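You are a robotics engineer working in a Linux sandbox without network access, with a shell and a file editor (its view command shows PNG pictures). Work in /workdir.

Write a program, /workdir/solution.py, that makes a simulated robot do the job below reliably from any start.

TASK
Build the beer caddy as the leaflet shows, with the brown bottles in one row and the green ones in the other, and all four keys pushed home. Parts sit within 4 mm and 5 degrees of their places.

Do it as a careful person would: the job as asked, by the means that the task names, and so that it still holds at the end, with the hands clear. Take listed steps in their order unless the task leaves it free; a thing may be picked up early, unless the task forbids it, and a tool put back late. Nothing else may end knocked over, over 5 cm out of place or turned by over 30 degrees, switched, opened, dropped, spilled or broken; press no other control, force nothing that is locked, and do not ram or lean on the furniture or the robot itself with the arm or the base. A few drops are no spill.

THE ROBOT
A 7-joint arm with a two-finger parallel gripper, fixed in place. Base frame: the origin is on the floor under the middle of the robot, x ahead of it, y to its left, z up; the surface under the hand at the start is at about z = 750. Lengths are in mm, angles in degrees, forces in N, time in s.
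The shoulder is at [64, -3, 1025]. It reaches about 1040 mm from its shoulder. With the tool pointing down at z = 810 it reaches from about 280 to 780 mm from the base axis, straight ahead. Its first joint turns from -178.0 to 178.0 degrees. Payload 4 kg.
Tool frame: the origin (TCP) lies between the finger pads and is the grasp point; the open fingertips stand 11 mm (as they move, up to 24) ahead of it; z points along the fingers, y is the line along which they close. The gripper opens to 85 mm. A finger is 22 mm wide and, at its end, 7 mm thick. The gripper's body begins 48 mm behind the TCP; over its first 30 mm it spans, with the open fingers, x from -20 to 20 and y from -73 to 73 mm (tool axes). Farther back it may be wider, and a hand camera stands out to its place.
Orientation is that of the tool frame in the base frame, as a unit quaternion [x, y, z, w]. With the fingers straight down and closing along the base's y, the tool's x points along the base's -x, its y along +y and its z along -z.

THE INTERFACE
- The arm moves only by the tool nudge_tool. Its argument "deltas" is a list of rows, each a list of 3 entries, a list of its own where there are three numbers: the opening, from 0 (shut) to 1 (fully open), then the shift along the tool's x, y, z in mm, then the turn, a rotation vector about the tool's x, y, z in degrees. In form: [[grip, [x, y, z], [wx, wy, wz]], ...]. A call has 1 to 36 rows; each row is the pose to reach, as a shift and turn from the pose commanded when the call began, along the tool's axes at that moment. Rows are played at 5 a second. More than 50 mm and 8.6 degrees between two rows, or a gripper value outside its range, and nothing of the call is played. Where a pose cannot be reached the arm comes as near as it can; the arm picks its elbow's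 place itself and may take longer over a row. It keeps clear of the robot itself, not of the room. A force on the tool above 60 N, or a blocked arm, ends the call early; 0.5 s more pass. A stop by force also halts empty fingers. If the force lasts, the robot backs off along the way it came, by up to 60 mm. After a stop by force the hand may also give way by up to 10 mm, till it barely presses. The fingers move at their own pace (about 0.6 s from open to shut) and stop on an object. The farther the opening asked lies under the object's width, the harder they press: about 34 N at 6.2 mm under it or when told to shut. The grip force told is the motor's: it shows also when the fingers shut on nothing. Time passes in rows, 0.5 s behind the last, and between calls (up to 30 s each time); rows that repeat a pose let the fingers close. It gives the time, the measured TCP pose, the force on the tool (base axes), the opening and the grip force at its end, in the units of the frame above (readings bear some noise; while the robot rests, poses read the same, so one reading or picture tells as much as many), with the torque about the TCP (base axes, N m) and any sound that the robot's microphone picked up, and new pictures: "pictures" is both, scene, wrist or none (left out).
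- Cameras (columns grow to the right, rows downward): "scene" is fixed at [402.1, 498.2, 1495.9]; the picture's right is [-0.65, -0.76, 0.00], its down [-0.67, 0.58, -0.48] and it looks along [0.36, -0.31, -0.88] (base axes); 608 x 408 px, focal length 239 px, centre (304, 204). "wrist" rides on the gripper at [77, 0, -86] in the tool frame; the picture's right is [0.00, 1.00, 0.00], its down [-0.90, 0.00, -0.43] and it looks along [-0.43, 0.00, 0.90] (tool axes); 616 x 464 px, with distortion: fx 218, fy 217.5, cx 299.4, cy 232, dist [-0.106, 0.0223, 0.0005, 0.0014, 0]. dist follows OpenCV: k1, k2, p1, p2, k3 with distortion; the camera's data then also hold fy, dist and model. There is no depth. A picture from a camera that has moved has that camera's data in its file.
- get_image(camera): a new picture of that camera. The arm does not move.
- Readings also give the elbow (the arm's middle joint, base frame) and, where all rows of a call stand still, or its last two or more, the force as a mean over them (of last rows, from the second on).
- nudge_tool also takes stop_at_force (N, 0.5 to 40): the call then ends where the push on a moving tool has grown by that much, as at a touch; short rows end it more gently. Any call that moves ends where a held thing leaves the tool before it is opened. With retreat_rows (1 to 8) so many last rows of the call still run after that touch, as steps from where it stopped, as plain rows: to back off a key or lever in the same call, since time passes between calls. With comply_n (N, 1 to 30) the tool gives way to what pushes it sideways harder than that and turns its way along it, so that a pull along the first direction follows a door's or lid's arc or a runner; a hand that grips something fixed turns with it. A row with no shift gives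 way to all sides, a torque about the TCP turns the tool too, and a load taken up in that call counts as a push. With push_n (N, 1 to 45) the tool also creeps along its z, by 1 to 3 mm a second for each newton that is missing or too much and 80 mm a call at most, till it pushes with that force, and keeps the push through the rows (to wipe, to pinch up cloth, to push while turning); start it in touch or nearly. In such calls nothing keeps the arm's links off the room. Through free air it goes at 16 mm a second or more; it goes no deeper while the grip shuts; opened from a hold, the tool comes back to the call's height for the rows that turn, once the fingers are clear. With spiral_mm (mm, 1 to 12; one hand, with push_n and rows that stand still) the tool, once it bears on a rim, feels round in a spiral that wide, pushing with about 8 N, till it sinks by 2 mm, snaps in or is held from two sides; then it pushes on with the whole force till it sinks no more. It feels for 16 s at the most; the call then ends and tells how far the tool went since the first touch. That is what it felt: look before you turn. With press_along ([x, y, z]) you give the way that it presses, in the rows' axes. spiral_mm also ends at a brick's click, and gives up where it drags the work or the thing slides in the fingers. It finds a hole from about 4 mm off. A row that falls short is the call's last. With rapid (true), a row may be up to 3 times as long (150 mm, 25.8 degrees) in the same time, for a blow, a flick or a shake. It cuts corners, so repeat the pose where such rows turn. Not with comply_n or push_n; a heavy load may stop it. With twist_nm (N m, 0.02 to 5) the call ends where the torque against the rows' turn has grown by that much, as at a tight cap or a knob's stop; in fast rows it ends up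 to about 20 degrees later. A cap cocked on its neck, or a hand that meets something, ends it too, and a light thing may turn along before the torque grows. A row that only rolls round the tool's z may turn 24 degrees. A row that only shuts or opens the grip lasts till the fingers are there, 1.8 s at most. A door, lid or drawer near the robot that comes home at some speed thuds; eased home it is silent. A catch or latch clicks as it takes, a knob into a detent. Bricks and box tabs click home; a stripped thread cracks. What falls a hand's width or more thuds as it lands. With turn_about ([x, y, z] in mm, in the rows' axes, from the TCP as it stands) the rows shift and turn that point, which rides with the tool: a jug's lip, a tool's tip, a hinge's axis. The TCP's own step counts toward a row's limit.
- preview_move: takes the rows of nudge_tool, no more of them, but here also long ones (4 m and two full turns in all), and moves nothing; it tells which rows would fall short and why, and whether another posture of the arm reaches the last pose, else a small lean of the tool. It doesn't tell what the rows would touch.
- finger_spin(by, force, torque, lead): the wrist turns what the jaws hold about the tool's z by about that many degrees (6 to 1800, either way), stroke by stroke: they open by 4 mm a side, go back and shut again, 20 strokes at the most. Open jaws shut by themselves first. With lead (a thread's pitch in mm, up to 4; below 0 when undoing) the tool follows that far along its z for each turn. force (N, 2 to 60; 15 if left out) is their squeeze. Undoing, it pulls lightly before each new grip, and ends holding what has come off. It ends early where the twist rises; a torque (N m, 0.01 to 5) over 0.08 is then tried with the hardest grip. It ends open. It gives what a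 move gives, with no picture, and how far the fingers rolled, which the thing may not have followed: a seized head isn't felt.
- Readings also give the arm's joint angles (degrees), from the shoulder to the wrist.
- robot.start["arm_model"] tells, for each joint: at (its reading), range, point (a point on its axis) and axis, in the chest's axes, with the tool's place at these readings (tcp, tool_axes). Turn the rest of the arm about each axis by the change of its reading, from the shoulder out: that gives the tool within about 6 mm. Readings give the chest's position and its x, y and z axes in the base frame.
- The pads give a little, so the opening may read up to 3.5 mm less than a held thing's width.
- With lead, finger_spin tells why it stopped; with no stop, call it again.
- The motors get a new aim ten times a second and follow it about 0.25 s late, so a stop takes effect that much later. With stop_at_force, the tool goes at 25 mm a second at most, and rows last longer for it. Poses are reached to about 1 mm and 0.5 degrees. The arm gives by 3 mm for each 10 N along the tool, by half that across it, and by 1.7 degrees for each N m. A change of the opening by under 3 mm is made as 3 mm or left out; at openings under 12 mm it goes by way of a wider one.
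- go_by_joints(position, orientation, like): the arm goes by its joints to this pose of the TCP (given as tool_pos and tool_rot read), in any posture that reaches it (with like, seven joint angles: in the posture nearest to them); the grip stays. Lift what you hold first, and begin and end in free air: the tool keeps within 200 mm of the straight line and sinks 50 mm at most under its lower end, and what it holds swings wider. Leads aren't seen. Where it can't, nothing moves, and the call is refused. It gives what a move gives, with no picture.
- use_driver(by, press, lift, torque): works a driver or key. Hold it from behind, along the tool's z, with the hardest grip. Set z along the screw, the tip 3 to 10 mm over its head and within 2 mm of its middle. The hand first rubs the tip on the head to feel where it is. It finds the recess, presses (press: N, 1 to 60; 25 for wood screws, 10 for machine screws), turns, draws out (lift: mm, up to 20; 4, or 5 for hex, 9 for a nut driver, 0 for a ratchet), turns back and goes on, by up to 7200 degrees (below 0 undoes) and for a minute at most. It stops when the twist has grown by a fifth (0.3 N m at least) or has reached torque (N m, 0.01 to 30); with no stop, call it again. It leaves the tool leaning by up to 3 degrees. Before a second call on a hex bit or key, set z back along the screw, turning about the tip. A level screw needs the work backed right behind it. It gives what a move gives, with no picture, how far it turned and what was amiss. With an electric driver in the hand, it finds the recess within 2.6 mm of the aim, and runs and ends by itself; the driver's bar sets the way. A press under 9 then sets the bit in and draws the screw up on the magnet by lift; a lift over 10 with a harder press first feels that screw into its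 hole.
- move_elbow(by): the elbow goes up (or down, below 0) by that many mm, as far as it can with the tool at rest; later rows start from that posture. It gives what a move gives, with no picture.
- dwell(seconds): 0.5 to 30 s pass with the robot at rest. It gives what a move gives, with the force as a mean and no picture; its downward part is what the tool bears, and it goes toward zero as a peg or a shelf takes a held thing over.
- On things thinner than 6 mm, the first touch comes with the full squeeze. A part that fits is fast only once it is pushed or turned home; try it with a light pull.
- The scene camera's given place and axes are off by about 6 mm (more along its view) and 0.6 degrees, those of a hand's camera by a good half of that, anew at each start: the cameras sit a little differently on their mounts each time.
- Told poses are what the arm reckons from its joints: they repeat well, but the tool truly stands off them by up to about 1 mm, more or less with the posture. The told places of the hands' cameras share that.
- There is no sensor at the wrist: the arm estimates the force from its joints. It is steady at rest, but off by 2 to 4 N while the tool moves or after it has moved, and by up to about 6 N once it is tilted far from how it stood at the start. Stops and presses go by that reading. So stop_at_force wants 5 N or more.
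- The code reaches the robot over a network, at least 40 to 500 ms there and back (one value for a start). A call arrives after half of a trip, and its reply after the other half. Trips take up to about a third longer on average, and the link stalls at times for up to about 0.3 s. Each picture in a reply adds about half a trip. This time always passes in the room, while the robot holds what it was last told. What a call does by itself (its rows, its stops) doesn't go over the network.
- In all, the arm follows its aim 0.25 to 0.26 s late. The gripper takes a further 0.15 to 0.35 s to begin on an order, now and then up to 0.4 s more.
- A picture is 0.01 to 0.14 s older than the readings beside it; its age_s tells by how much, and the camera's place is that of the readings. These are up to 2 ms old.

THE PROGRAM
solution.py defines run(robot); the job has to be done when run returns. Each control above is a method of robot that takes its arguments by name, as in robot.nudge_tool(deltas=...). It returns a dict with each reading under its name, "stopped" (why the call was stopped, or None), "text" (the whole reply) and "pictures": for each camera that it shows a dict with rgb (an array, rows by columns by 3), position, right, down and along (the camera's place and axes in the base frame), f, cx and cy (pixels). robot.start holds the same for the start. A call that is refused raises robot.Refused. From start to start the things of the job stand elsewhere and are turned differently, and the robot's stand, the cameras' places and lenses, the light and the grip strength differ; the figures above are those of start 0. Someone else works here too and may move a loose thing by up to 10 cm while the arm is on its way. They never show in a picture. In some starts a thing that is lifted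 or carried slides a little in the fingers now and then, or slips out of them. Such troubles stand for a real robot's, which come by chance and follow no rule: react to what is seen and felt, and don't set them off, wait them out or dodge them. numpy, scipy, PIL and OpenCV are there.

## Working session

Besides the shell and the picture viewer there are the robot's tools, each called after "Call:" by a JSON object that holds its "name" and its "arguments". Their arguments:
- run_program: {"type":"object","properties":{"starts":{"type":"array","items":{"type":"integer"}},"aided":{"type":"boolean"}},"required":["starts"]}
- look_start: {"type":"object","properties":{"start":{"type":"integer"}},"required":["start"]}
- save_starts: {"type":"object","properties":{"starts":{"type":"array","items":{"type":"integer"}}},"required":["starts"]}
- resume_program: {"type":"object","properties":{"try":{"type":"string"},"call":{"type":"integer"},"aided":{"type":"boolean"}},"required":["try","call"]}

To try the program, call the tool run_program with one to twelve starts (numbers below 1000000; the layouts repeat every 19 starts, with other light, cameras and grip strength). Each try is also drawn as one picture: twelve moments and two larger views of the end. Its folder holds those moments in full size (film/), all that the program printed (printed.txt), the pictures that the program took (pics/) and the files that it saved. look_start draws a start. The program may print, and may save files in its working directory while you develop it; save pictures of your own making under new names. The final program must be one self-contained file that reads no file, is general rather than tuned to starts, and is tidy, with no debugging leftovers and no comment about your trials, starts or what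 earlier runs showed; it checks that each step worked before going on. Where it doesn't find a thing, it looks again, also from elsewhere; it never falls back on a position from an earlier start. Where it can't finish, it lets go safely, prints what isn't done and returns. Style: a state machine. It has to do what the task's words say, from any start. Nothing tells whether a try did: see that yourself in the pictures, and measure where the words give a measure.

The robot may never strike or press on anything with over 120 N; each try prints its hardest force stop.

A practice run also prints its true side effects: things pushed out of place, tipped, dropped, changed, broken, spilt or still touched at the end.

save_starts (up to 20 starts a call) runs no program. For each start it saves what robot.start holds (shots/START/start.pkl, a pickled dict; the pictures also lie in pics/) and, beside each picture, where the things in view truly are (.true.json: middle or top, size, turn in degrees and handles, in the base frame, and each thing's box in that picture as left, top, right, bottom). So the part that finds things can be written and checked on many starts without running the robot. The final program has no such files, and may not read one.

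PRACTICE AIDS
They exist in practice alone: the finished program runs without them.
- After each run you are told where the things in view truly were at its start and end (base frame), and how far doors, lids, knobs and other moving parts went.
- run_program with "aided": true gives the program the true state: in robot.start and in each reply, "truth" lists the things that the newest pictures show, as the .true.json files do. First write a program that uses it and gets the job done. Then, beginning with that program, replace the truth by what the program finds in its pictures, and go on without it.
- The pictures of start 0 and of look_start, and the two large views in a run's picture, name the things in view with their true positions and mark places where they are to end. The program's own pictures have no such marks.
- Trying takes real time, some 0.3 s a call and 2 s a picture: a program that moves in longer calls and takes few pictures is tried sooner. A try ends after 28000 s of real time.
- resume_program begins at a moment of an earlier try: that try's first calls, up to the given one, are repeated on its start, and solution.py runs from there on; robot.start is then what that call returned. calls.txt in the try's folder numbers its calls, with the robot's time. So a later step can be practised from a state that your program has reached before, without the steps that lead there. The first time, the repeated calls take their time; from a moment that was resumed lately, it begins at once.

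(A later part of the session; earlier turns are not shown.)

```bash
cd /workdir && cat src/e_find.py
```

```text
# ---------------------------------------------------------------- finding things

class Chart:
    """Level maps of the table's surroundings, as a set of views shows them."""

    def __init__(self, views, low=(190, -750), high=(1050, 750), cell=3.0):
        self.views, self.low, self.cell = views, np.array(low, float), cell
        self.grid = np.stack(np.meshgrid(np.arange(low[0], high[0], cell), np.arange(low[1], high[1], cell)), -1)
        self.maps = {}

    def level(self, colour, z):
        if (colour, z) not in self.maps:
            points = np.dstack([self.grid, np.full(self.grid.shape[:2], z)])
            self.maps[colour, z] = evidence(self.views, colour, points, 0.04 * len(self.views)).astype(np.float32)
        return self.maps[colour, z]

    def match(self, pattern, yaw=0.0):
        """The pattern's score at each cell. A pattern lists (colour, height, weight, points in x and y)."""
        score = 0.0
        for colour, z, weight, points in pattern:
            cells = np.round(points[:, :2] @ turn(z=yaw)[:2, :2].T / self.cell).astype(int)
            half = np.abs(cells).max()
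            kernel = np.zeros((2 * half + 1, 2 * half + 1), np.float32)
            np.add.at(kernel, (cells[:, 1] + half, cells[:, 0] + half), weight / len(cells))
            score = score + cv2.filter2D(self.level(colour, z), -1, kernel, borderType=cv2.BORDER_CONSTANT)
        return score

    def peaks(self, pattern, yaws=(0.0,), count=1, apart=40.0):
        """The best places of a pattern: (score, x, y, yaw)."""
        scores = np.array([self.match(pattern, yaw) for yaw in yaws])
        best, found = scores.max(0), []
        for _ in range(count):
            row, column = np.unravel_index(best.argmax(), best.shape)
            found.append((best[row, column], *self.grid[row, column], yaws[scores[:, row, column].argmax()]))
            best[norm(self.grid - self.grid[row, column]) < apart] = -9
        return found


def outline_pattern(colour, placed, z, base, rim=12.0):
    """The cut through some shapes at a height has the colour, and a rim round it hasn't."""
    points = box(np.arange(-200, 201, 3), np.arange(-200, 201, 3), [z])
    distance = np.min([shape.distance(carry(inv(T), points)) for shape, T in placed], 0)
    return [(colour, base + z, 1.0, points[distance < 0.1]),
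            (colour, base + z, -1.0, points[(distance > 3) & (distance < 3 + rim)])]


def carry_all(poses, points):
    return points @ poses[:, :3, :3].transpose(0, 2, 1) + poses[:, None, :3, 3]


class Block:
    """A box of one material. Its spots lie all over it, each with its share of a face along that face's normal."""

    def __init__(self, colour, worth, centre, size, count):
        self.colour, self.centre, self.half = colour, np.array(centre, float), np.array(size) / 2
        steps = (np.arange(count) + 0.5) / count - 0.5
        spots = np.vstack([np.roll(box((-0.5, 0.5), steps, steps), axis, 1) for axis in range(3)])
        self.spots, self.areas = self.centre + spots * size, worth * np.trunc(2 * spots) * np.prod(size) / size / count ** 2

    def hides(self, points, sights):
        """For each line of sight, which of the points lie behind the box."""
        ends = [(self.centre + side * self.half - points) / (sights[:, None] + 1e-9) for side in (1, -1)]
        return np.maximum(np.minimum(*ends).max(2), 0) < np.maximum(*ends).min(2)


KEY_HEAD = np.array([0.0, 0.0, 33.0])
KEY_BLOCKS = Block("orange", 1.0, KEY_HEAD, (14, 22, 22), 4), Block("shank", 0.6, (0, 0, 11.5), (13, 9, 21.5), 3)


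def key_likeness(views, poses):
    """The area of a key's outline that has its colours, less the area that hasn't, in units of its head."""
    total, weight = 0.0, 0.1
    for view in views:
        sight = view.eye - carry(poses[0], KEY_HEAD)
        sights = sight / norm(sight) @ poses[:, :3, :3]
        shown = sample(view.unmasked, view.pixels(carry(poses[0], KEY_BLOCKS[0].spots))).mean() ** 2
        for block, other in (KEY_BLOCKS, KEY_BLOCKS[::-1]) if shown > 0.1 else ():
            pixels = view.pixels(carry_all(poses, block.spots))
            agreement = (2 * view.tint(block.colour, pixels) - 1) * sample(view.unmasked, pixels)
            areas = np.maximum(sights @ block.areas.T, 0) * ~other.hides(block.spots, sights)
            total = total + shown * np.sum(agreement * areas, 1) / 550
        weight += shown
    return total / weight + np.zeros(len(poses))


def likeness(views, kind, poses):
    """For each pose of a part, how well its marks show their colours (0 to 1)."""
    poses = np.asarray(poses).reshape(-1, 4, 4)
    if kind is key_kind:
        return key_likeness(views, poses)
    total = 0.0
    for colour, points in kind.marks:
        total = total + evidence(views, colour, carry_all(poses, points)).mean(1) * len(points)
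    return total / sum(len(points) for _, points in kind.marks)


def poses_from(values):
    poses = np.tile(np.eye(4), (len(values), 1, 1))
    poses[:, :3, :3], poses[:, :3, 3] = Rotation.from_rotvec(values[:, 3:], degrees=True).as_matrix(), values[:, :3]
    return poses


def settle(views, kind, pose, leeway, tries=150):
    """Varies a pose along and about the base axes till the part's colours agree best."""
    pivot = shift(*carry(pose, KEY_HEAD if kind is key_kind else kind.shape.centre))
    chance = np.random.default_rng(0)
    mean, spread = np.zeros(6), np.array(leeway, float)
    for _ in range(5):
        values = mean + spread * chance.standard_normal((tries, 6))
        best = values[np.argsort(-likeness(views, kind, pivot @ poses_from(values) @ inv(pivot) @ pose))[:tries // 12]]
        mean, spread = best.mean(0), np.minimum(1.2 * best.std(0), spread)
    pose = pivot @ screw(mean) @ inv(pivot) @ pose
    return likeness(views, kind, pose)[0], pose


def fit_pose(views, placed, pose, leeway, others=(), reaches=(5, 3, 2, 2)):
    """Fits a rigid group of shapes by its edges, shifting and turning it along and about the base axes."""
    pivot = shift(*carry(pose @ placed[0][1], placed[0][0].centre))
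    free = np.flatnonzero(leeway)

    def moved(values):
        full = np.zeros(6)
        full[free] = values
        return pivot @ screw(full) @ inv(pivot) @ pose

    fit = fit_edges(views, lambda values, _: [(shape, moved(values) @ T) for shape, T in placed],
                    np.array(leeway, float)[free], reaches, others, group=len(placed))
    fit.pose = moved(fit.values)
    return fit


def level_leeway(mm, degrees):
    return mm, mm, 0, 0, 0, degrees


def alone(shape):
    return [(shape, np.eye(4))]


def calibrate(views, floor, reaches, others=()):
    """Finds the correction of the camera's place together with the floor's pose. Returns that pose."""
    def moved(values):
        return floor @ flat(values[6], values[7], 0, values[8])

    fit = fit_edges(views, lambda values, _: [(FLOOR, moved(values))], (5, 5, 5, 0.6, 0.6, 0.6, 5, 5, 4), reaches, others,
                    mount=lambda values: screw(values[:6]), start=np.r_[unscrew(views[0].camera.mount), 0, 0, 0])
    return moved(fit.values) if fit.share > 0.3 else None


def spot_floor(chart):
    score, x, y, yaw = chart.peaks(outline_pattern("wood", alone(FLOOR), 25, TABLE), np.arange(0, 180, 4))[0]
    return flat(x, y, TABLE, yaw) if score > 0.4 else None


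def find_rack(chart):
    panels = [(kind.shape, T) for kind, T in RACK_SLOTS]
    pale = [(kind.shape, T) for kind, T in RACK_SLOTS if kind is not side_kind]
    base = TABLE + BOARD
    pattern = outline_pattern("bright", pale[:3], 50, base, 20) + outline_pattern("bright", pale[3:], 200, base, 30)
    pattern.append(("table", base, -1.0, box((-150, -135, 135, 150), np.arange(-190, 20, 10), [0])))
    pattern.append(("table", base, 1.0, box((-175, 175), np.arange(-190, 60, 10), [0])))
    score, x, y, yaw = chart.peaks(pattern, np.arange(-45, 46, 3))[0]
    fit = max((fit_pose(chart.views, panels + alone(RACK), flat(x, y, base, yaw) @ shift(y=across), level_leeway(5, 3), (),
                        (6, 4, 3, 2)) for across in (0, 5, -5, 10, -10)), key=lambda fit: fit.merit)
    return fit.pose if score > 1.0 and fit.share > 0.35 else None


def find_tray(chart):
    base = TABLE + BOARD
    xs, ys = np.arange(-150, 151, 10), np.arange(-70, 181, 10)
    pattern = outline_pattern("wood", alone(Shape(TRAY.solids[1:5])), 23, base) + [
        ("table", base, -1.0, np.vstack([box(xs, (-72, 182), [0]), box((-150, 150), ys, [0])])),
        ("table", base, 1.0, np.vstack([box(xs, (-90, 200), [0]), box((-168, 168), ys, [0])]))]
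    score, x, y, yaw = chart.peaks(pattern, np.arange(-45, 46, 3))[0]
    fit = max((fit_pose(chart.views, alone(TRAY), flat(x + dx, y + dy, base, yaw), level_leeway(4, 3), (), (4, 3, 2, 2))
               for dx, dy in ((0, 0), (5, 0), (-5, 0), (0, 5), (0, -5))), key=lambda fit: fit.merit)
    return fit.pose if score > 0.6 else None


def find_leaflet(chart):
    def band(z, xs):
        return box(xs, [LEAFLET_SLOPE * z], [0])

    wide = np.arange(-200, 201, 10)
    pattern = [("white", TABLE + 12, 1.0, band(12, wide)), ("white", TABLE, -1.0, box(wide, (-8, -16), [0])),
               ("white", TABLE + 220, 0.5, band(220, wide)), ("white", TABLE + 120, 1.0, band(120, (-202, -190, 190, 202))),
               ("white", TABLE + 120, -1.0, band(120, (-230, -220, 220, 230)))]
    score, x, y, yaw = chart.peaks(pattern, np.arange(-140, -39, 2))[0]
    return flat(x, y, TABLE, yaw) if score > 1.0 else None


def find_table(chart):
    """The room over the table's top."""
    green = cv2.morphologyEx((chart.level("table", TABLE) > 0.6).astype(np.uint8), cv2.MORPH_OPEN, np.ones((7, 7)))
    outline = cv2.approxPolyDP(cv2.convexHull(cv2.findNonZero(green)), 1.0, True)[:, 0] * chart.cell + chart.low
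    return Shape([np.array([(x, y, z) for x, y in outline for z in (0, 2 * TABLE)])])


def lying(kind, centre, yaw, roll=0.0):
    """A bottle or key on its side, with its head or neck along yaw."""
    return shift(*centre) @ turn(z=yaw) @ turn(y=90) @ turn(z=roll) @ shift(*-kind.shape.centre)


def refit_bottle(views, kind, pose, others=()):
    if tilt_of(pose) < 45:
        return fit_pose(views, alone(BOTTLE), pose, (4, 4, 0, 0, 0, 0), others, (4, 3, 2, 2))
    return fit_pose(views, alone(BOTTLE), pose, (5, 5, 4, 4, 4, 4), others, (6, 4, 3, 2))


def find_bottles(chart, world, kind, count):
    """Poses of up to `count` loose bottles of a kind, standing or lying."""
    (glass, _), (cap, _) = kind.marks
    views, starts = chart.views, []
    standing = [(cap, TABLE + 195, 1.0, circle(7, 0)), (cap, TABLE + 195, -0.7, circle(24, 0)),
                (glass, TABLE + 150, 0.7, circle(6, 0)), (glass, TABLE + 70, 0.7, circle(15, 0))]
    for _, x, y, _ in chart.peaks(standing, count=count + 3):
        starts.append(settle(views, kind, shift(x, y, world.ground((x, y, 0))), (4, 4, 0, 0, 0, 0), tries=60)[1])
    on_its_side = outline_pattern(glass, [(BOTTLE, lying(kind, (0, 0, 0), 0))], 0, TABLE + 30)
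    for _, x, y, yaw in chart.peaks(on_its_side, np.arange(0, 360, 10), 3, 70):
        starts.append(settle(views, kind, lying(kind, (x, y, world.ground((x, y, 0)) + 27.6), yaw), (3, 3, 3, 3, 3, 3))[1])
    offers = []
    for start in starts:
        fit = refit_bottle(views, kind, start)
        offers.append((likeness(views, kind, fit.pose)[0] * min(fit.share, fit.count / 250), fit.pose))
    found, axis = [], box([0], [0], np.arange(20, 181, 10))
    taken = [(t.shape, t.pose) for t in world.built()] + world.fixtures()
    for score, pose in sorted(offers, key=lambda offer: -offer[0]):
        free = all(shape.distance(carry(inv(T) @ pose, axis)).min() > 4 for shape, T in taken + found)
        if score > 0.2 and free and len(found) < count:
            found.append((BOTTLE, pose))
    return [pose for _, pose in found]


def fit_key(views, world, head):
    """Tries the ways a key can rest or lean near a point, and returns the best score and pose."""
    ground, offers = world.ground(head), []
    others = [(shape, T) for shape, T in world.bodies() if shape is not KEY]
    rests = [(np.eye(4), ground + 33, 180), (turn(y=90), ground + 7, 360), (turn(x=90), ground + 11, 360),
             (turn(x=180), ground + 11, 180)]
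    if ground > TABLE and norm(carry(world.tray, SOCKETS)[:, :2] - head[:2]).min() < 12:
        rests[0] = np.eye(4), ground + SOCKET_TOP + 11, 180

    def offer(start, search, leeway, handicap):
        fit = fit_pose(views, alone(KEY), settle(views, key_kind, start, search)[1], leeway, others, (2, 1.5))
        gap = Space([(shape, T) for shape, T in others if shape is not TRAY or handicap]).clearance(carry(fit.pose, KEY.surface), 9)
        handicap += 0.04 * max(0, -1 - gap, (gap - 2) * (handicap > 0)) + 0.1 * (fit.pose[2, 2] < -0.7)
        offers.append((0.7 * likeness(views, key_kind, fit.pose)[0] + 0.5 * fit.share - handicap, fit.pose))

    def orange_spot(heights):
        around, lump = box(np.arange(-14, 15, 2), np.arange(-14, 15, 2), heights), box((-6, 6), (-6, 6), (-6, 6))
        spots = around + (head[0], head[1], 0)
        return spots[(evidence(views, "orange", spots[:, None] + lump).mean(1) - 0.004 * norm(around[:, :2])).argmax()]

    for rest, z, period in rests:
        x, y, _ = orange_spot([z])
        tried = [flat(x + dx, y + dy, z, yaw) @ rest @ shift(*-KEY_HEAD)
                 for yaw in range(0, period, 15) for dx in (-2, 0, 2) for dy in (-2, 0, 2)]
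        offer(tried[likeness(views, key_kind, tried).argmax()], level_leeway(1.5, 8), level_leeway(1.5, 6), 0.0)
    turns = poses_from(np.c_[np.zeros((1500, 3)), Rotation.random(1500, 0).as_rotvec(degrees=True)])
    tried = shift(*orange_spot(np.arange(TABLE + 7, ground + 40, 2))) @ turns @ shift(*-KEY_HEAD)
    leaning = [*tried[np.argsort(-likeness(views, key_kind, tried))[:5]]]
    for start in leaning + [pose for _, pose in sorted(offers, key=lambda offer: -offer[0])[:3]]:
        offer(start, (2, 2, 3, 12, 12, 12), (1.5, 1.5, 1.5, 6, 6, 6), 0.07)
    return max(offers, key=lambda offer: offer[0])


def find_keys(chart, world, count):
    """Poses of up to `count` loose keys."""
    offers = []
    for z in TABLE + np.arange(8, 45, 9):
        pattern = [("orange", z, 1.0, circle(4, 0, 6)), ("orange", z, -1.0, circle(21, 0, 16))]
        offers += [(score, np.array([x, y, z])) for score, x, y, _ in chart.peaks(pattern, count=8, apart=18)]
    found, tried = [], [carry(t.pose, KEY_HEAD) for t in world.built(key_kind)]
    for score, head in sorted(offers, key=lambda offer: -offer[0]):
        if score > 0.55 and all(norm((head - other) * (1, 1, 0.4)) > 17 for other in tried) and len(found) <= count:
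            fit, pose = fit_key(chart.views, world, head)
            if all(norm(carry(pose, KEY_HEAD) - other) > 12 for other in tried):
                found.append((score + fit, pose))
            tried += [head, carry(pose, KEY_HEAD)]
    return [pose for _, pose in sorted(found, key=lambda offer: -offer[0])[:count]]


def refit(views, world, thing):
    """Fits a loose part near its last pose. The fit's `found` tells whether the part is there."""
    others = world.bodies([thing])
    resting = np.abs(thing.pose[2, :3]).max() > 0.999
    if thing.kind in BOTTLES:
        fit = refit_bottle(views, thing.kind, thing.pose, others)
    elif thing.kind is key_kind:
        leeway = level_leeway(2, 5) if resting else (1.5, 1.5, 1, 3, 3, 3)
        fit = fit_pose(views, alone(KEY), thing.pose, leeway, others, (4, 3, 2, 2))
    else:
        leeway = level_leeway(3, 1.5) if resting else (2, 2, 1, 1, 1, 1)
        fit = fit_pose(views, alone(thing.shape), thing.pose, leeway, others, (6, 4, 3, 2))
    fit.found = fit.share > (0.4 if thing.kind in BOTTLES else 0.5) and fit.count > 12
    return fit


class Sighting:
    """The edges of a held part, just where a picture shows them, in the tool's frame. It serves as a shape in fits."""
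    centre, radius = np.zeros(3), -np.inf

    def __init__(self, view, shape, held, others):
        fit = fit_edges([view], lambda values, _: [(shape, view.tool @ screw(values) @ held)],
                        (1, 0.5, 1, 0.3, 0.7, 0.5), (4, 3, 2), others)
        pose = view.tool @ screw(fit.values) @ held
        points, ways = shape.edges(carry(inv(pose), view.eye))
        points, ways = carry(pose, points), ways @ pose[:3, :3].T
        pixels, _, contrast = find_edges(view, points, ways, 2.0)
        shown = view.sees(points, [(shape, pose)] + others) & (contrast > 7)
        points = view.eye + view.rays(pixels) * norm(points - view.eye)[:, None]
        self.points, self.ways = carry(inv(view.tool), points[shown]), ways[shown] @ view.tool[:3, :3]

    def edges(self, eye):
        return self.points, self.ways

    def move(self, change):
        self.points, self.ways = carry(change, self.points), self.ways @ change[:3, :3].T


def fit_slide(view, sighting, kind, held, width):
    """Whether a part has slid down and swivelled between the pads since it was sighted. The fit's `change` is that
    move in the tool's frame, or None. The edges that run from pad to pad tell most. A bottle that swivels shows
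    rims that were hidden."""
    down = -view.tool[2, :3]
    pads = shift(z=fingertip(width) - 11) @ turn(y=np.degrees(np.arctan2(down[0], down[2])))
    aside = 2.0 if kind in BOTTLES + (key_kind,) else 0.6
    placed = alone(sighting) + [(LABELLED_BOTTLE, held)] * (kind in BOTTLES)

    def fit_from(slide, swivel, leeway):
        def change(values):
            return pads @ screw(values + (0, 0, slide, 0, swivel, 0)) @ inv(pads)

        fit = fit_edges([view], lambda values, _: [(shape, view.tool @ change(values) @ T) for shape, T in placed],
                        leeway, (5, 3, 2, 1.5))
        fit.change = change(fit.values)
        weights = 1 + 3 * (np.abs(fit.ways @ view.tool[:3, 1]) > (0.8 if kind in BOTTLES else 0.95))
        fit.merit = (np.sum((fit.borne_out - 0.4) * weights) / np.sqrt(len(placed) ** 2 * len(sighting.points) + 1)
                     - slide / 40 - abs(swivel) / 30 - 0.3 * max(0, -1 - slide - fit.values[2]))
        return fit

    still = fit_from(0, 0, (0.7, 0.4, 0.7, 0.2, 0.3, 0.2))
    still.change = None
    still.merit += 1.5
    slid = [fit_from(slide, sign * swivel, (aside, 0.3, 3, 0.3, 2.5, 0.3))
            for slide in (0, 4, 8, 12, 17) for swivel in (0, 3, 6, 9, 13, 17, 21) for sign in (1, -1)[:1 + (swivel > 0)]]
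    return max([still] + slid, key=lambda fit: fit.merit)


def fit_with_caddy(views, world, thing, place, leeway, starts=((0, 0, 0, 0, 0, 0),), pushes=()):
    """Fits six values of a part, whose pose is place(values, view, caddy, sway), together with the caddy's pose, the
    handle's sway and the lean of each end. Of several starts for the part, and for how far the caddy was pushed
    along its length, the one that the pictures bear out best wins."""
    built = [t for t in world.built() if t is not thing and t.kind not in BOTTLES]
    ends, others = world.built(end_kind), world.bodies(built + [thing])

    def caddy(values):
        return levelled(world.floor.pose) @ flat(*values[6:10]), world.sway + values[10]

    def layout(values, view):
        pose, sway = caddy(values)
        leans = {end: turn(x=lean) for end, lean in zip(ends, values[11:])}
        return [(thing.shape, place(values[:6], view, pose, sway))] + [
            (t.shape, pose @ swayed(t.seat, sway) @ leans.get(t, np.eye(4))) for t in built]

    def fit_from(part, push=0, sway=0):
        start = np.r_[part, push, 0, 0, 0, sway, np.zeros(len(ends))]
        fit = fit_edges(views, lambda values, view: layout(values + start, view),
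                        np.r_[leeway, 3, 3, 0.5, 1.5, 2, [0.3] * len(ends)], (6, 4, 3, 2, 2), others)
        fit.values = fit.values + start
        fit.caddy, fit.sway = caddy(fit.values)
        fit.merit -= (5 + norm(start)) * start.any()
        return fit

    fits = [fit_from(start) for start in starts] + [fit_from(starts[0], push) for push in pushes]
    if any(t.kind is handle_kind for t in built):
        fits += [fit_from(starts[0], 0, sway) for sway in (3, -3, 6, -6, 9, -9, 12, -12)]
    return max(fits, key=lambda fit: fit.merit)


def fit_hold(view, world, thing, held, leeway, pushes=()):
    """Fits a part's pose in the hand, close to where it is thought to be."""
    fit = fit_with_caddy([view], world, thing, lambda values, *_: view.tool @ screw(values) @ held,
                         leeway * np.array([1.5, 0.3, 1.2, 0.2, 0.6, 0.3]), pushes=pushes)
    fit.held = screw(fit.values[:6]) @ held
    return fit


def fit_seat(views, world, thing, along):
    """Fits how far a part is off its seat, in the caddy's axes; it may have stopped short on its way along a direction.
    The fit's `error` is that as a share of what the task allows."""
    def place(values, _, caddy, sway):
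        seat = swayed(thing.seat, world.sway if thing.kind is handle_kind else sway)
        pivot = shift(*carry(seat, thing.shape.centre))
        return caddy @ pivot @ screw(values) @ inv(pivot) @ seat

    shortfalls = (0, 3, -3, 6, -6, 10) if thing.kind is handle_kind else (0, 4, 8, 14, 22)
    starts = [np.r_[-short * along, 0, 0, 0] for short in shortfalls]
    starts += [np.array([0, -12.5 * side, -2.5, 27 * side, 0, 0]) for side in (1, -1) if thing.kind is long_kind]
    fit = fit_with_caddy(views, world, thing, place, (2, 2, 2, 1.5, 1.5, 1.5), starts)
    fit.pose = place(fit.values[:6], None, fit.caddy, fit.sway)
    fit.error = max(norm(fit.values[:3]) / 4, norm(fit.values[3:6]) / 5)
    if thing.kind is handle_kind:
        fit.error = max(norm(fit.values[1:3]) / 4, norm(fit.values[3:6]) / 3)
    return fit


def locate_caddy(chart, world):
    """Finds what is built so far, where it was or elsewhere."""
    placed = [(t.shape, swayed(t.seat, world.sway)) for t in world.built() if t.kind not in BOTTLES]
    others, before = world.bodies(world.things), levelled(world.floor.pose)
    pattern = outline_pattern("wood", alone(FLOOR), 25, TABLE) if len(placed) < 5 else []
    for z in (100, 200) if len(placed) > 1 else ():
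        pattern += outline_pattern("bright", [(END, t.seat) for t in world.built(end_kind)], z, TABLE, 25)
    spots = chart.peaks(pattern, np.arange(0, 360 if len(placed) == 2 else 180, 4), 3)
    starts = [before] + [flat(x, y, TABLE, yaw + spin) for _, x, y, yaw in spots for spin in (0, 180)]
    fits = [fit_pose(chart.views, placed, T, level_leeway(4, 3), others, (8, 6, 4, 3, 2)) for T in starts
            if len(placed) == 1 or abs(wrap(yaw_of(T) - yaw_of(before))) < 90]
    best = max(fits, key=lambda fit: fit.share)
    if best.share > 0.3:
        world.set_caddy(min((best.pose @ spin for spin in floor_kind.symmetries),
                            key=lambda T: abs(wrap(yaw_of(T) - yaw_of(before)))))
    return best.share > 0.3


def find_panel(chart, world, thing):
    """The pose of a loose panel or of the handle, or None."""
    others = world.bodies([thing])
    fits = [fit_pose(chart.views, alone(thing.shape), thing.pose @ shift(x, y), level_leeway(2, 0.5), others, (3, 2, 2))
            for x in (0, 5, -5, 10, -10, 16, -16) for y in (0, 5, -5)]
    best = max(fits, key=lambda fit: fit.merit)
    return best.pose if best.share > 0.4 else None


def take_stock(chart, world):
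    """Finds the loose bottles and keys anew."""
    world.things = [t for t in world.things if t.seat is not None or t.kind not in BOTTLES + (key_kind,)]
    for kind in BOTTLES:
        world.things += [Thing(kind, T) for T in find_bottles(chart, world, kind, 3 - len(world.built(kind)))]
    hiding = [(t.shape, t.pose) for t in world.things if t.kind in BOTTLES]
    hiding += [(LEAFLET, world.leaflet)] * (world.leaflet is not None)
    uncovered = Chart([view.ignoring(hiding) for view in chart.views])
    world.things += [Thing(key_kind, T) for T in find_keys(uncovered, world, 4 - len(world.built(key_kind)))]
```

```bash
cd /workdir && cat src/h_job.py
```

```text
# ---------------------------------------------------------------- the job

SURVEY = [hand_pose(point, heading) for point, heading in (
    ((430, -280, 1130), -125), ((450, 0, 1130), -90), ((430, 330, 1130), -50), ((430, 470, 1110), -75),
    ((540, 330, 1080), 205), ((600, 60, 1080), 180), ((470, 180, 1130), 105), ((470, -150, 1130), 75))]
LOOKOUT = 1130.0
HEADROOM = Shape([box((230, 1100), (-750, 750), (TABLE, TABLE + 280))])
CLOSE_BY = (200, 250, 310, 380)
PATIENCE = 12
END_PLAY = 4.0
GUIDING_OPENING = 8.0


class Trouble(Exception):
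    """Something did not go as planned."""


class Job:
    """The state machine. Each state is a method that returns the next state, or None at the end."""

    def __init__(self, robot):
        self.arm, self.world, self.jobs = Arm(robot), World(), leaflet_jobs()
        self.done = 0
        self.transfer = self.last = self.steps = self.held = self.sighting = None
        self.way_out, self.shunned, self.troubles, self.moves = [], [], 0, 0

    def run(self, state):
        while state:
            try:
                state = state()
            except (Trouble, self.arm.robot.Refused) as trouble:
                print("Trouble:", trouble)
                self.troubles += 1
                state = self.recover if self.troubles < PATIENCE + 3 else None
        if self.done < len(self.jobs):
            print("Not done:", ", ".join(job[0].title for job in self.jobs[self.done:]))

    # ------------------------------------------------------------ moving and looking

    def stages(self, goal, space=None):
        """A free way to a pose: rows, each lot with its options."""
        arm, load, carried = self.arm, None, []
        if self.held is not None:
            carried = [self.transfer.thing]
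            load = carry(self.held, carried[0].shape.surface)
        self.way_out = []
        found = route(arm.aim, arm.roll, goal, space or Space(self.world.bodies(carried)), int(round(arm.width)), load)
        if found is None:
            raise Trouble("there is no free way")
        return [(rows, options) for rows, options in zip(found, ({}, {"stop_at_force": 20})) if rows]

    def drive(self, rows, options):
        for lot in np.array_split(rows, len(rows) // 20 + 1):
            if not self.arm.play([*lot, lot[-1]], free=True, **options):
                raise Trouble("the arm was stopped on its way")
            self.arm.lift_elbow()

    def travel(self, goal, space=None):
        for stage in self.stages(goal, space):
            self.drive(*stage)

    def guarded(self, *goals, step=8.0, force=12.0):
        if not self.arm.move(*goals, step=step, stop_at_force=force, free=True):
            raise Trouble("the hand touched something")

    def look_at(self, thing, count, distances, earlier=()):
        views = list(earlier)
        for _ in range(count):
            goal = viewpoint(self.world, self.arm, thing, views, distances)
            if goal is not None:
                self.travel(goal)
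                views.append(self.arm.view())
        return views

    def way(self):
        """The tool's poses that take the held part along its step."""
        transfer, world = self.transfer, self.world
        return [T @ transfer.put @ inv(self.held) for T in transfer.step.placed(world.floor.pose, world.sway)]

    def short_of(self, goal, along):
        return (goal[:3, 3] - self.arm.pose[:3, 3]) @ along

    def touch(self, goal, along, force=7.0):
        """Goes to a pose and a little beyond, till something bears the tool. Returns how far beyond that was."""
        push = self.arm.give(force * along)
        for count in (1, 2, 3):
            aim = shift(*count * push) @ goal
            if not self.arm.move(aim, step=3, stop_at_force=force + 9) or self.short_of(aim, along) > 0.45 * push @ along:
                break
        return -self.short_of(goal, along)

    def holding(self):
        return self.held is not None and self.arm.width > 2

    def follow_slide(self, view):
        """Allows for a slide of the part in the fingers, and tells whether there was one."""
        transfer = self.transfer
        if len(self.sighting.points) < 15:
            return False
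        fit = fit_slide(view, self.sighting, transfer.thing.kind, self.held, transfer.grasp.width)
        if fit.share < 0.35 and transfer.step.seat is not None:
            raise Trouble("the " + transfer.thing.kind.name + " has moved in the fingers")
        if fit.change is not None:
            self.held = fit.change @ self.held
            self.sighting.move(fit.change)
        return fit.change is not None

    def check_hold(self):
        """A part that has slid so far that the hand can't take it to its seat has to be put back."""
        world, transfer = self.world, self.transfer
        grasp = copy.copy(transfer.grasp)
        grasp.hold = inv(self.held)
        if transfer.step.seat is not None and norm(unscrew(self.held @ transfer.grasp.hold)) > 3:
            way = chain(transfer.step.placed(world.floor.pose, world.sway)[-3:], 16)
            if best_hold(transfer.thing.kind, way, grasp, Space(world.bodies([transfer.thing])), [transfer.put], 0.1)[1] is None:
                transfer.attempts = max(transfer.attempts, 1)
                raise Trouble("the " + transfer.thing.kind.name + " has slid too far in the fingers")

    def measure_hold(self, view, leeway=1.0, pushes=()):
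        """Measures just where the part sits in the fingers, and where the caddy is."""
        world = self.world
        fit = fit_hold(view, world, self.transfer.thing, self.held, leeway, pushes)
        if self.transfer.step.seat is not None:
            if fit.support < 0.35:
                raise Trouble("the caddy is not where it was")
            world.set_caddy(fit.caddy, fit.sway)
        return fit.held

    # ------------------------------------------------------------ states: finding things

    def rise(self):
        """Brings the arm into its usual posture, high over the table."""
        arm = self.arm
        if self.world.floor is None or arm.twisted():
            arm.move(raised(arm.aim, max(0.0, LOOKOUT - arm.aim[2, 3])), stop_at_force=15, free=True)
        if arm.twisted():
            arm.untwist(LOOKOUT)
        return self.survey

    def survey(self):
        world, views = self.world, []
        for goal in sorted((SURVEY, SURVEY[::-1]), key=lambda poses: abs(posture(poses[0])[1] - self.arm.roll))[0]:
            self.travel(goal, Space([(HEADROOM, np.eye(4))]) if world.floor is None else None)
            views.append(self.arm.view())
        if world.floor is None:
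            balance(views)
            floor = spot_floor(Chart(views))
            floor = None if floor is None else calibrate(views, floor, (9, 6, 4, 3, 2, 2))
            if floor is None:
                raise Trouble("the caddy's floor is not to be seen")
            chart = Chart(views)
            world.rack, world.tray = find_rack(chart), find_tray(chart)
            if world.rack is None or world.tray is None:
                raise Trouble("the rack or the tray is not to be seen")
            world.leaflet, world.table = find_leaflet(chart), find_table(chart)
            world.floor = Thing(floor_kind, floor)
            world.floor.seat = np.eye(4)
            world.things = [world.floor, Thing(handle_kind, world.tray @ HANDLE_REST)]
            world.things += [Thing(kind, world.rack @ T) for kind, T in RACK_SLOTS]
        chart = Chart(views)
        if not locate_caddy(chart, world):
            raise Trouble("the caddy is not to be seen")
        thing = self.transfer and self.transfer.thing
        if thing in world.loose() and thing.kind not in BOTTLES + (key_kind,):
            pose = find_panel(chart, world, thing)
            if pose is None:
                raise Trouble("the " + thing.kind.name + " is not to be seen")
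            thing.pose = pose
        take_stock(chart, world)
        last = self.last
        if last and last.thing.kind is long_kind and last.retakes < 4 and abs(fit_seat(views, world, last.thing, -UP).values[3]) > 5:
            self.transfer, self.last, self.done = last, None, self.done - 1
            return self.verify
        return functools.partial(self.calibrate, views) if world.site is None else self.plan

    def calibrate(self, views):
        world = self.world
        views = self.look_at(world.floor, 4, (230, 280, 330)) + views
        floor = calibrate(views, world.floor.pose, (3, 2, 2), world.bodies([world.floor]))
        if floor is None:
            raise Trouble("the caddy's floor is not where it was")
        world.set_caddy(floor)
        world.site = choose_site(world, self.jobs)
        if world.site is None:
            raise Trouble("there is no room to build in")
        return self.plan

    # ------------------------------------------------------------ states: moving one part

    def plan(self):
        world, floor = self.world, self.world.floor
        self.moves += 1
        if self.done == len(self.jobs) or self.moves > 2 * PATIENCE:
            return self.finish
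        small = [t for t in world.loose() if t.kind in BOTTLES + (key_kind,)]
        slides, in_the_way = floor_slides(world) if world.astray() else ([], [])
        in_the_way += within(WORK_ZONE, world.site, small) if self.done < 4 else []
        if in_the_way:
            things = in_the_way[:1]
            self.steps = [step for spot in free_spots(world, things[0]) for step in rest_steps(things[0], spot)
                          if things[0].kind is key_kind or tilt_of(step.way[-1]) < 45]
        elif slides:
            things, self.steps = [floor], slides
        else:
            self.steps = self.jobs[self.done]
            things = world.loose(self.steps[0].kind)
            if self.steps[0].kind is handle_kind and not things:
                things = world.built(handle_kind)
                self.steps = [step for step in self.steps if step.way[0][0, 3] * things[0].seat[0, 3] > 0]
        self.transfer = plan_transfer(world, things, self.steps, self.shunned)
        if self.transfer is None:
            self.shunned = []
            raise Trouble("no way to take a " + self.steps[0].kind.name)
        return self.inspect

    def inspect(self):
        """Keys and lying things get a closer look from two sides."""
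        world, thing = self.world, self.transfer.thing
        if thing.kind is key_kind or tilt_of(thing.pose) > 45:
            views, before = self.look_at(thing, 2, CLOSE_BY), thing.pose
            if thing.kind is key_kind:
                score, thing.pose = fit_key(views, world, carry(before, KEY_HEAD))
                if score < 0.75:
                    score, thing.pose = fit_key(self.look_at(thing, 2, CLOSE_BY, views), world, carry(before, KEY_HEAD))
                found = score > 0.3
            else:
                fit = refit(views, world, thing)
                found, thing.pose = fit.found, fit.pose
            if not found:
                raise Trouble("the " + thing.kind.name + " is not where it was")
            thing.pose = min((thing.pose @ spin for spin in thing.kind.symmetries), key=lambda T: norm(unscrew(inv(before) @ T)[3:]))
            if norm(carry(thing.pose, thing.shape.corners) - carry(before, thing.shape.corners)).max() > 1.5:
                self.transfer = plan_transfer(world, [thing], self.steps, self.shunned)
                if self.transfer is None:
                    return self.plan
        return self.pick

    def pick(self):
        arm, transfer = self.arm, self.transfer
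        thing, grasp = transfer.thing, transfer.grasp
        self.shunned.append((thing, grasp))
        self.travel(thing.pose @ transfer.take @ grasp.hold @ shift(z=-STANDOFF))
        if not transfer.retakes:
            fit = refit([arm.view()], self.world, thing)
            if not fit.found:
                self.shunned.pop()
                raise Trouble("the " + thing.kind.name + " is not where it was")
            thing.pose, transfer.home = fit.pose, fit.pose @ transfer.take
        goal = thing.pose @ transfer.take @ grasp.hold
        self.way_out = [goal, goal @ shift(z=-STANDOFF)]
        arm.move(self.way_out[-1], opening=grasp.opening, free=True)
        self.guarded(goal @ shift(z=-12), goal, force=10)
        arm.grip(0)
        if abs(arm.width + 1 - grasp.width) > (7 if grasp.rough else 3.5):
            raise Trouble("the fingers missed the " + thing.kind.name)
        self.shunned.pop()
        if thing.kind is handle_kind:
            thing.seat, self.world.sway = None, 0.0
        error = unscrew(inv(arm.pose) @ goal)
        self.held = screw(error * (1, 0, 1, 0, 1, 0)) @ inv(grasp.hold)
        self.sighting = Sighting(arm.view(), thing.shape, self.held, self.world.bodies([thing]))
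        self.way_out = [arm.aim, shift(*transfer.exit) @ arm.aim]
        self.guarded(self.way_out[-1], force=25)
        return self.approach if transfer.step.joined else self.carry

    def carry(self):
        """Looks after each stage of the way whether the part has slid, and if so plans the rest anew."""
        if self.transfer.attempts:
            self.follow_slide(self.arm.view())
        stages = self.stages(self.way()[0])
        for _ in range(5):
            self.drive(*stages.pop(0))
            if not (stages and self.transfer.thing.kind is key_kind) and self.follow_slide(self.arm.view()):
                stages = self.stages(self.way()[0])
            if not stages:
                break
        return self.approach

    def approach(self):
        self.way_out = self.way()[::-1]
        self.guarded(*self.way()[:-2], force=15)
        return self.align

    def align(self):
        for _ in range(4):
            view = self.arm.view()
            self.follow_slide(view)
            self.held = self.measure_hold(view)
            goal = self.way()[-3]
            if norm(unscrew(inv(self.arm.pose) @ goal) * (1, 1, 1, 2, 2, 2)) < 3:
                break
            self.guarded(goal, step=4)
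        self.check_hold()
        return self.insert

    def insert(self):
        arm, world, step = self.arm, self.world, self.transfer.step
        built_in = step.seat is not None
        self.way_out = self.way()[::-1]
        gate, end = self.way()[-2:]
        along = (end - gate)[:3, 3] / norm((end - gate)[:3, 3])
        if step.kind is end_kind and built_in:
            self.guarded(raised(gate, 11), step=4)
            self.held = inv(gate) @ raised(gate @ self.held, self.touch(gate, -UP))
            gate, end = self.way()[-2:]
        arm.move(gate, step=4, stop_at_force=14, free=step.kind is not end_kind)
        for entry in step.entries:
            self.enter(along, entry)
        end = self.way()[-1]
        if step.kind is end_kind and built_in:
            self.push_end(along)
        elif step.kind is handle_kind and built_in:
            self.guarded(shift(*END_PLAY * along) @ end, end, step=4, force=9)
        elif step.kind is short_kind and built_in:
            self.guarded(end, step=3)
        else:
            self.set_down(end, along)
        if built_in and step.kind is key_kind and world.built(handle_kind) and self.done == len(self.jobs) - 2:
            self.centre_handle()
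        return self.release

    def enter(self, along, entry):
        """Takes the part past a rim. While it catches, the robot looks again and feels round in wider circles.
        The handle is pushed lightly and far, as the ends lean and the whole caddy slides."""
        arm, step = self.arm, self.transfer.step
        force, depth = (7, 12) if step.kind is handle_kind and step.seat is not None else (14, 6)
        u = np.cross(along, (0.6, 0.8, 0.0) if abs(along[2]) > 0.5 else UP)
        u, v = u / norm(u), np.cross(along, u / norm(u))
        depths = np.arange(entry + 2.0, max(entry - depth - 0.1, 0.9), -1.0)
        for radius in (0.0, 1.2, 2.2, 3.2):
            end = self.way()[-1]
            if not arm.move(shift(*-(entry + 3) * along) @ end, step=5, stop_at_force=force):
                raise Trouble("the part is stuck")
            rows = [shift(*-depth * along + radius * (i < 9) * (np.cos(1.4 * i) * u + np.sin(1.4 * i) * v)) @ end
                    for i, depth in enumerate(depths)]
            inside = shift(*-depths[-1] * along) @ end
            if arm.play(rows + [inside], stop_at_force=force) and self.short_of(inside, along) < 1.8:
                return
            if not self.holding():
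                break
            arm.move(shift(*-(entry + 5) * along) @ end, step=4, free=True)
            self.held = self.measure_hold(arm.view(), 0.5, (4, -4, 8, -8))
        raise Trouble("the part does not go in")

    def set_down(self, end, along):
        """Lowers the part till it is borne. A key that stops short is pushed harder."""
        arm, step = self.arm, self.transfer.step
        if arm.move(shift(*-5 * along) @ end, step=4, stop_at_force=12):
            self.touch(end, along)
        for force in (18, 30) if step.kind is key_kind and step.seat is not None else ():
            if self.short_of(end, along) > 2:
                self.touch(end, along, force)
        short = self.short_of(end, along)
        if short > (9 if step.seat is not None else 16):
            raise Trouble("the part is stuck")
        self.held = inv(end) @ shift(*short * along) @ end @ self.held
        arm.move(self.way()[-1])

    def push_end(self, along):
        """Slides an end home in short pushes, and looks each time how far the floor has given way. Where it binds,
        the fingers let it settle on the table."""
        arm, floor = self.arm, self.world.floor
        start, gap = floor.middle, self.short_of(self.way()[-1], along)
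        for _ in range(12):
            arm.move(shift(*min(2.5, 8 - gap) * along) @ self.way()[-1], step=4, stop_at_force=16)
            self.measure_hold(arm.view(), 0.5, (4, -4, 8, -8))
            before, gap = gap, self.short_of(self.way()[-1], along)
            if gap < 0.6:
                return
            if norm(floor.middle - start) > 15:
                break
            if gap > before - min(4, before / 2):
                arm.grip(self.transfer.grasp.width + 6)
                arm.grip(0)
        raise Trouble("the end does not go home")

    def centre_handle(self):
        """Pushes the handle by its first key, till that bears on the end and the other hole is free."""
        world = self.world
        if abs(world.sway) > 0.8:
            inward = -np.sign(self.transfer.step.seat[0, 3]) * world.floor.pose[:3, 0]
            world.set_caddy(world.floor.pose, 0.0)
            self.arm.move(shift(*END_PLAY * inward) @ self.way()[-1], step=2, stop_at_force=8)
            self.arm.move(self.way()[-1], step=2)

    def release(self):
        """The long divider is wobbly in its groove, so the fingers guide it as they leave."""
        arm, transfer = self.arm, self.transfer
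        thing, step = transfer.thing, transfer.step
        if not self.holding():
            raise Trouble("the " + thing.kind.name + " has slipped out")
        arm.grip(max(transfer.grasp.opening, 16))
        if step.kind is long_kind and step.seat is not None:
            arm.grip(GUIDING_OPENING)
        if step.seat is None:
            rest, pose = step.way[-1] @ transfer.put, arm.pose @ self.held
            thing.pose = shift(*(pose - rest)[:2, 3]) @ rest
        else:
            thing.seat = step.seat
            self.world.set_caddy(self.world.floor.pose)
        self.held, self.way_out = None, []
        arm.move(arm.aim @ shift(z=-STANDOFF), step=8, stop_at_force=15, free=True)
        if step.seat is not None:
            return self.verify
        return self.survey if transfer.attempts else self.plan

    def verify(self):
        """Looks whether the part is in its seat, in doubt from more sides. One that is askew is put in again."""
        world, transfer = self.world, self.transfer
        thing, step = transfer.thing, transfer.step
        views = [self.arm.view()]
        fit = fit_seat(views, world, thing, step.along)
        if fit.error > 0.55 or fit.share < 0.55 or fit.count < 20:
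            views = self.look_at(thing, 2, (260, 330, 400), views)
            fit = fit_seat(views, world, thing, step.along)
        if fit.share < 0.25:
            thing.seat = None
            raise Trouble("the " + thing.kind.name + " is not in its place")
        world.set_caddy(fit.caddy, world.sway + fit.values[0] if thing.kind is handle_kind else fit.sway)
        if thing.kind is long_kind and abs(fit.values[3]) > 5 and transfer.retakes < 4:
            thing.pose = fit.pose
            transfer.retakes += 1
            return self.straighten
        if fit.error > 0.9 and transfer.retakes < 2:
            gate, end = step.placed(world.floor.pose, world.sway)[-2:]
            thing.seat, thing.pose = None, fit.pose
            transfer.take, transfer.exit = transfer.put, (gate - end)[:3, 3]
            transfer.retakes += 1
            return self.pick
        if thing.kind is handle_kind:
            self.jobs[-2:] = sorted(self.jobs[-2:], key=lambda job: -job[0].seat[0, 3] * world.sway)
        self.done += 1
        self.troubles, self.moves, self.shunned, self.last = 0, 0, [], transfer
        return self.plan

    def straighten(self):
        """Stands up the long divider, which has tipped over in its groove. The hand leans away from the side."""
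        arm, transfer, caddy = self.arm, self.transfer, self.world.floor.pose
        side = np.sign(carry(inv(caddy), transfer.thing.middle)[1])
        upright = caddy @ transfer.step.seat @ transfer.put @ transfer.grasp.hold
        beside = caddy @ shift(0, 20 * side, 68) @ turn(x=10 * side) @ shift(z=-62) @ inv(caddy) @ upright
        self.travel(beside @ shift(z=-30))
        self.way_out = [upright, beside, beside @ shift(z=-30)]
        arm.grip(34)
        self.guarded(beside, upright, step=5)
        arm.grip(0)
        self.held = inv(transfer.grasp.hold)
        return self.release

    # ------------------------------------------------------------ states: troubles, and the end

    def recover(self):
        """Backs out. A part that is still held is tried once more, then put back; else the robot takes stock anew."""
        arm, transfer = self.arm, self.transfer
        way_out, self.way_out = chain(self.way_out or [arm.aim, raised(arm.aim, 15)], 5), []
        dropped_in = False
        if not self.holding():
            if self.held is not None and transfer.step.seat is not None:
                dropped_in = norm((arm.pose - self.way()[-1])[:2, 3]) < 15
                way_out = chain([arm.aim, arm.aim @ shift(z=-STANDOFF)], 5) if dropped_in else way_out
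            self.held = None
            if arm.opening == 0:
                arm.grip(max(transfer.grasp.opening, 16))
        nearest = np.argmin([norm((T - arm.pose)[:3, 3]) for T in way_out])
        arm.move(*way_out[nearest:], step=6, stop_at_force=30, free=True)
        if dropped_in:
            transfer.thing.seat = transfer.step.seat
            self.world.set_caddy(self.world.floor.pose)
            return self.verify
        if not self.holding():
            self.held = None
            return self.rise if self.troubles < PATIENCE else self.finish
        if transfer.step.joined:
            transfer.thing.seat = transfer.origin
            return self.let_go
        transfer.attempts += 1
        if transfer.attempts > 4 or self.troubles > PATIENCE:
            return self.let_go
        if transfer.attempts == 2:
            self.shunned += [(transfer.thing, transfer.grasp)] * (self.troubles > 3)
            transfer.step, transfer.put = return_step(transfer.thing.kind, transfer.home), np.eye(4)
        return self.carry

    def let_go(self):
        """Lowers a part that can't be put anywhere till something bears it, and opens."""
        arm = self.arm
        if not self.transfer.step.joined:
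            arm.move(raised(arm.aim, TABLE - arm.aim[2, 3]), step=5, stop_at_force=8)
        arm.grip(max(self.transfer.grasp.opening, 16))
        self.transfer.thing.pose, self.held = arm.pose @ self.held, None
        arm.move(arm.aim @ shift(z=-STANDOFF), step=8, stop_at_force=15, free=True)
        return self.rise if self.troubles < PATIENCE else self.finish

    def finish(self):
        self.troubles = PATIENCE + 2
        self.travel(SURVEY[1])
        return None


def run(robot):
    job = Job(robot)
    job.run(job.rise)
```

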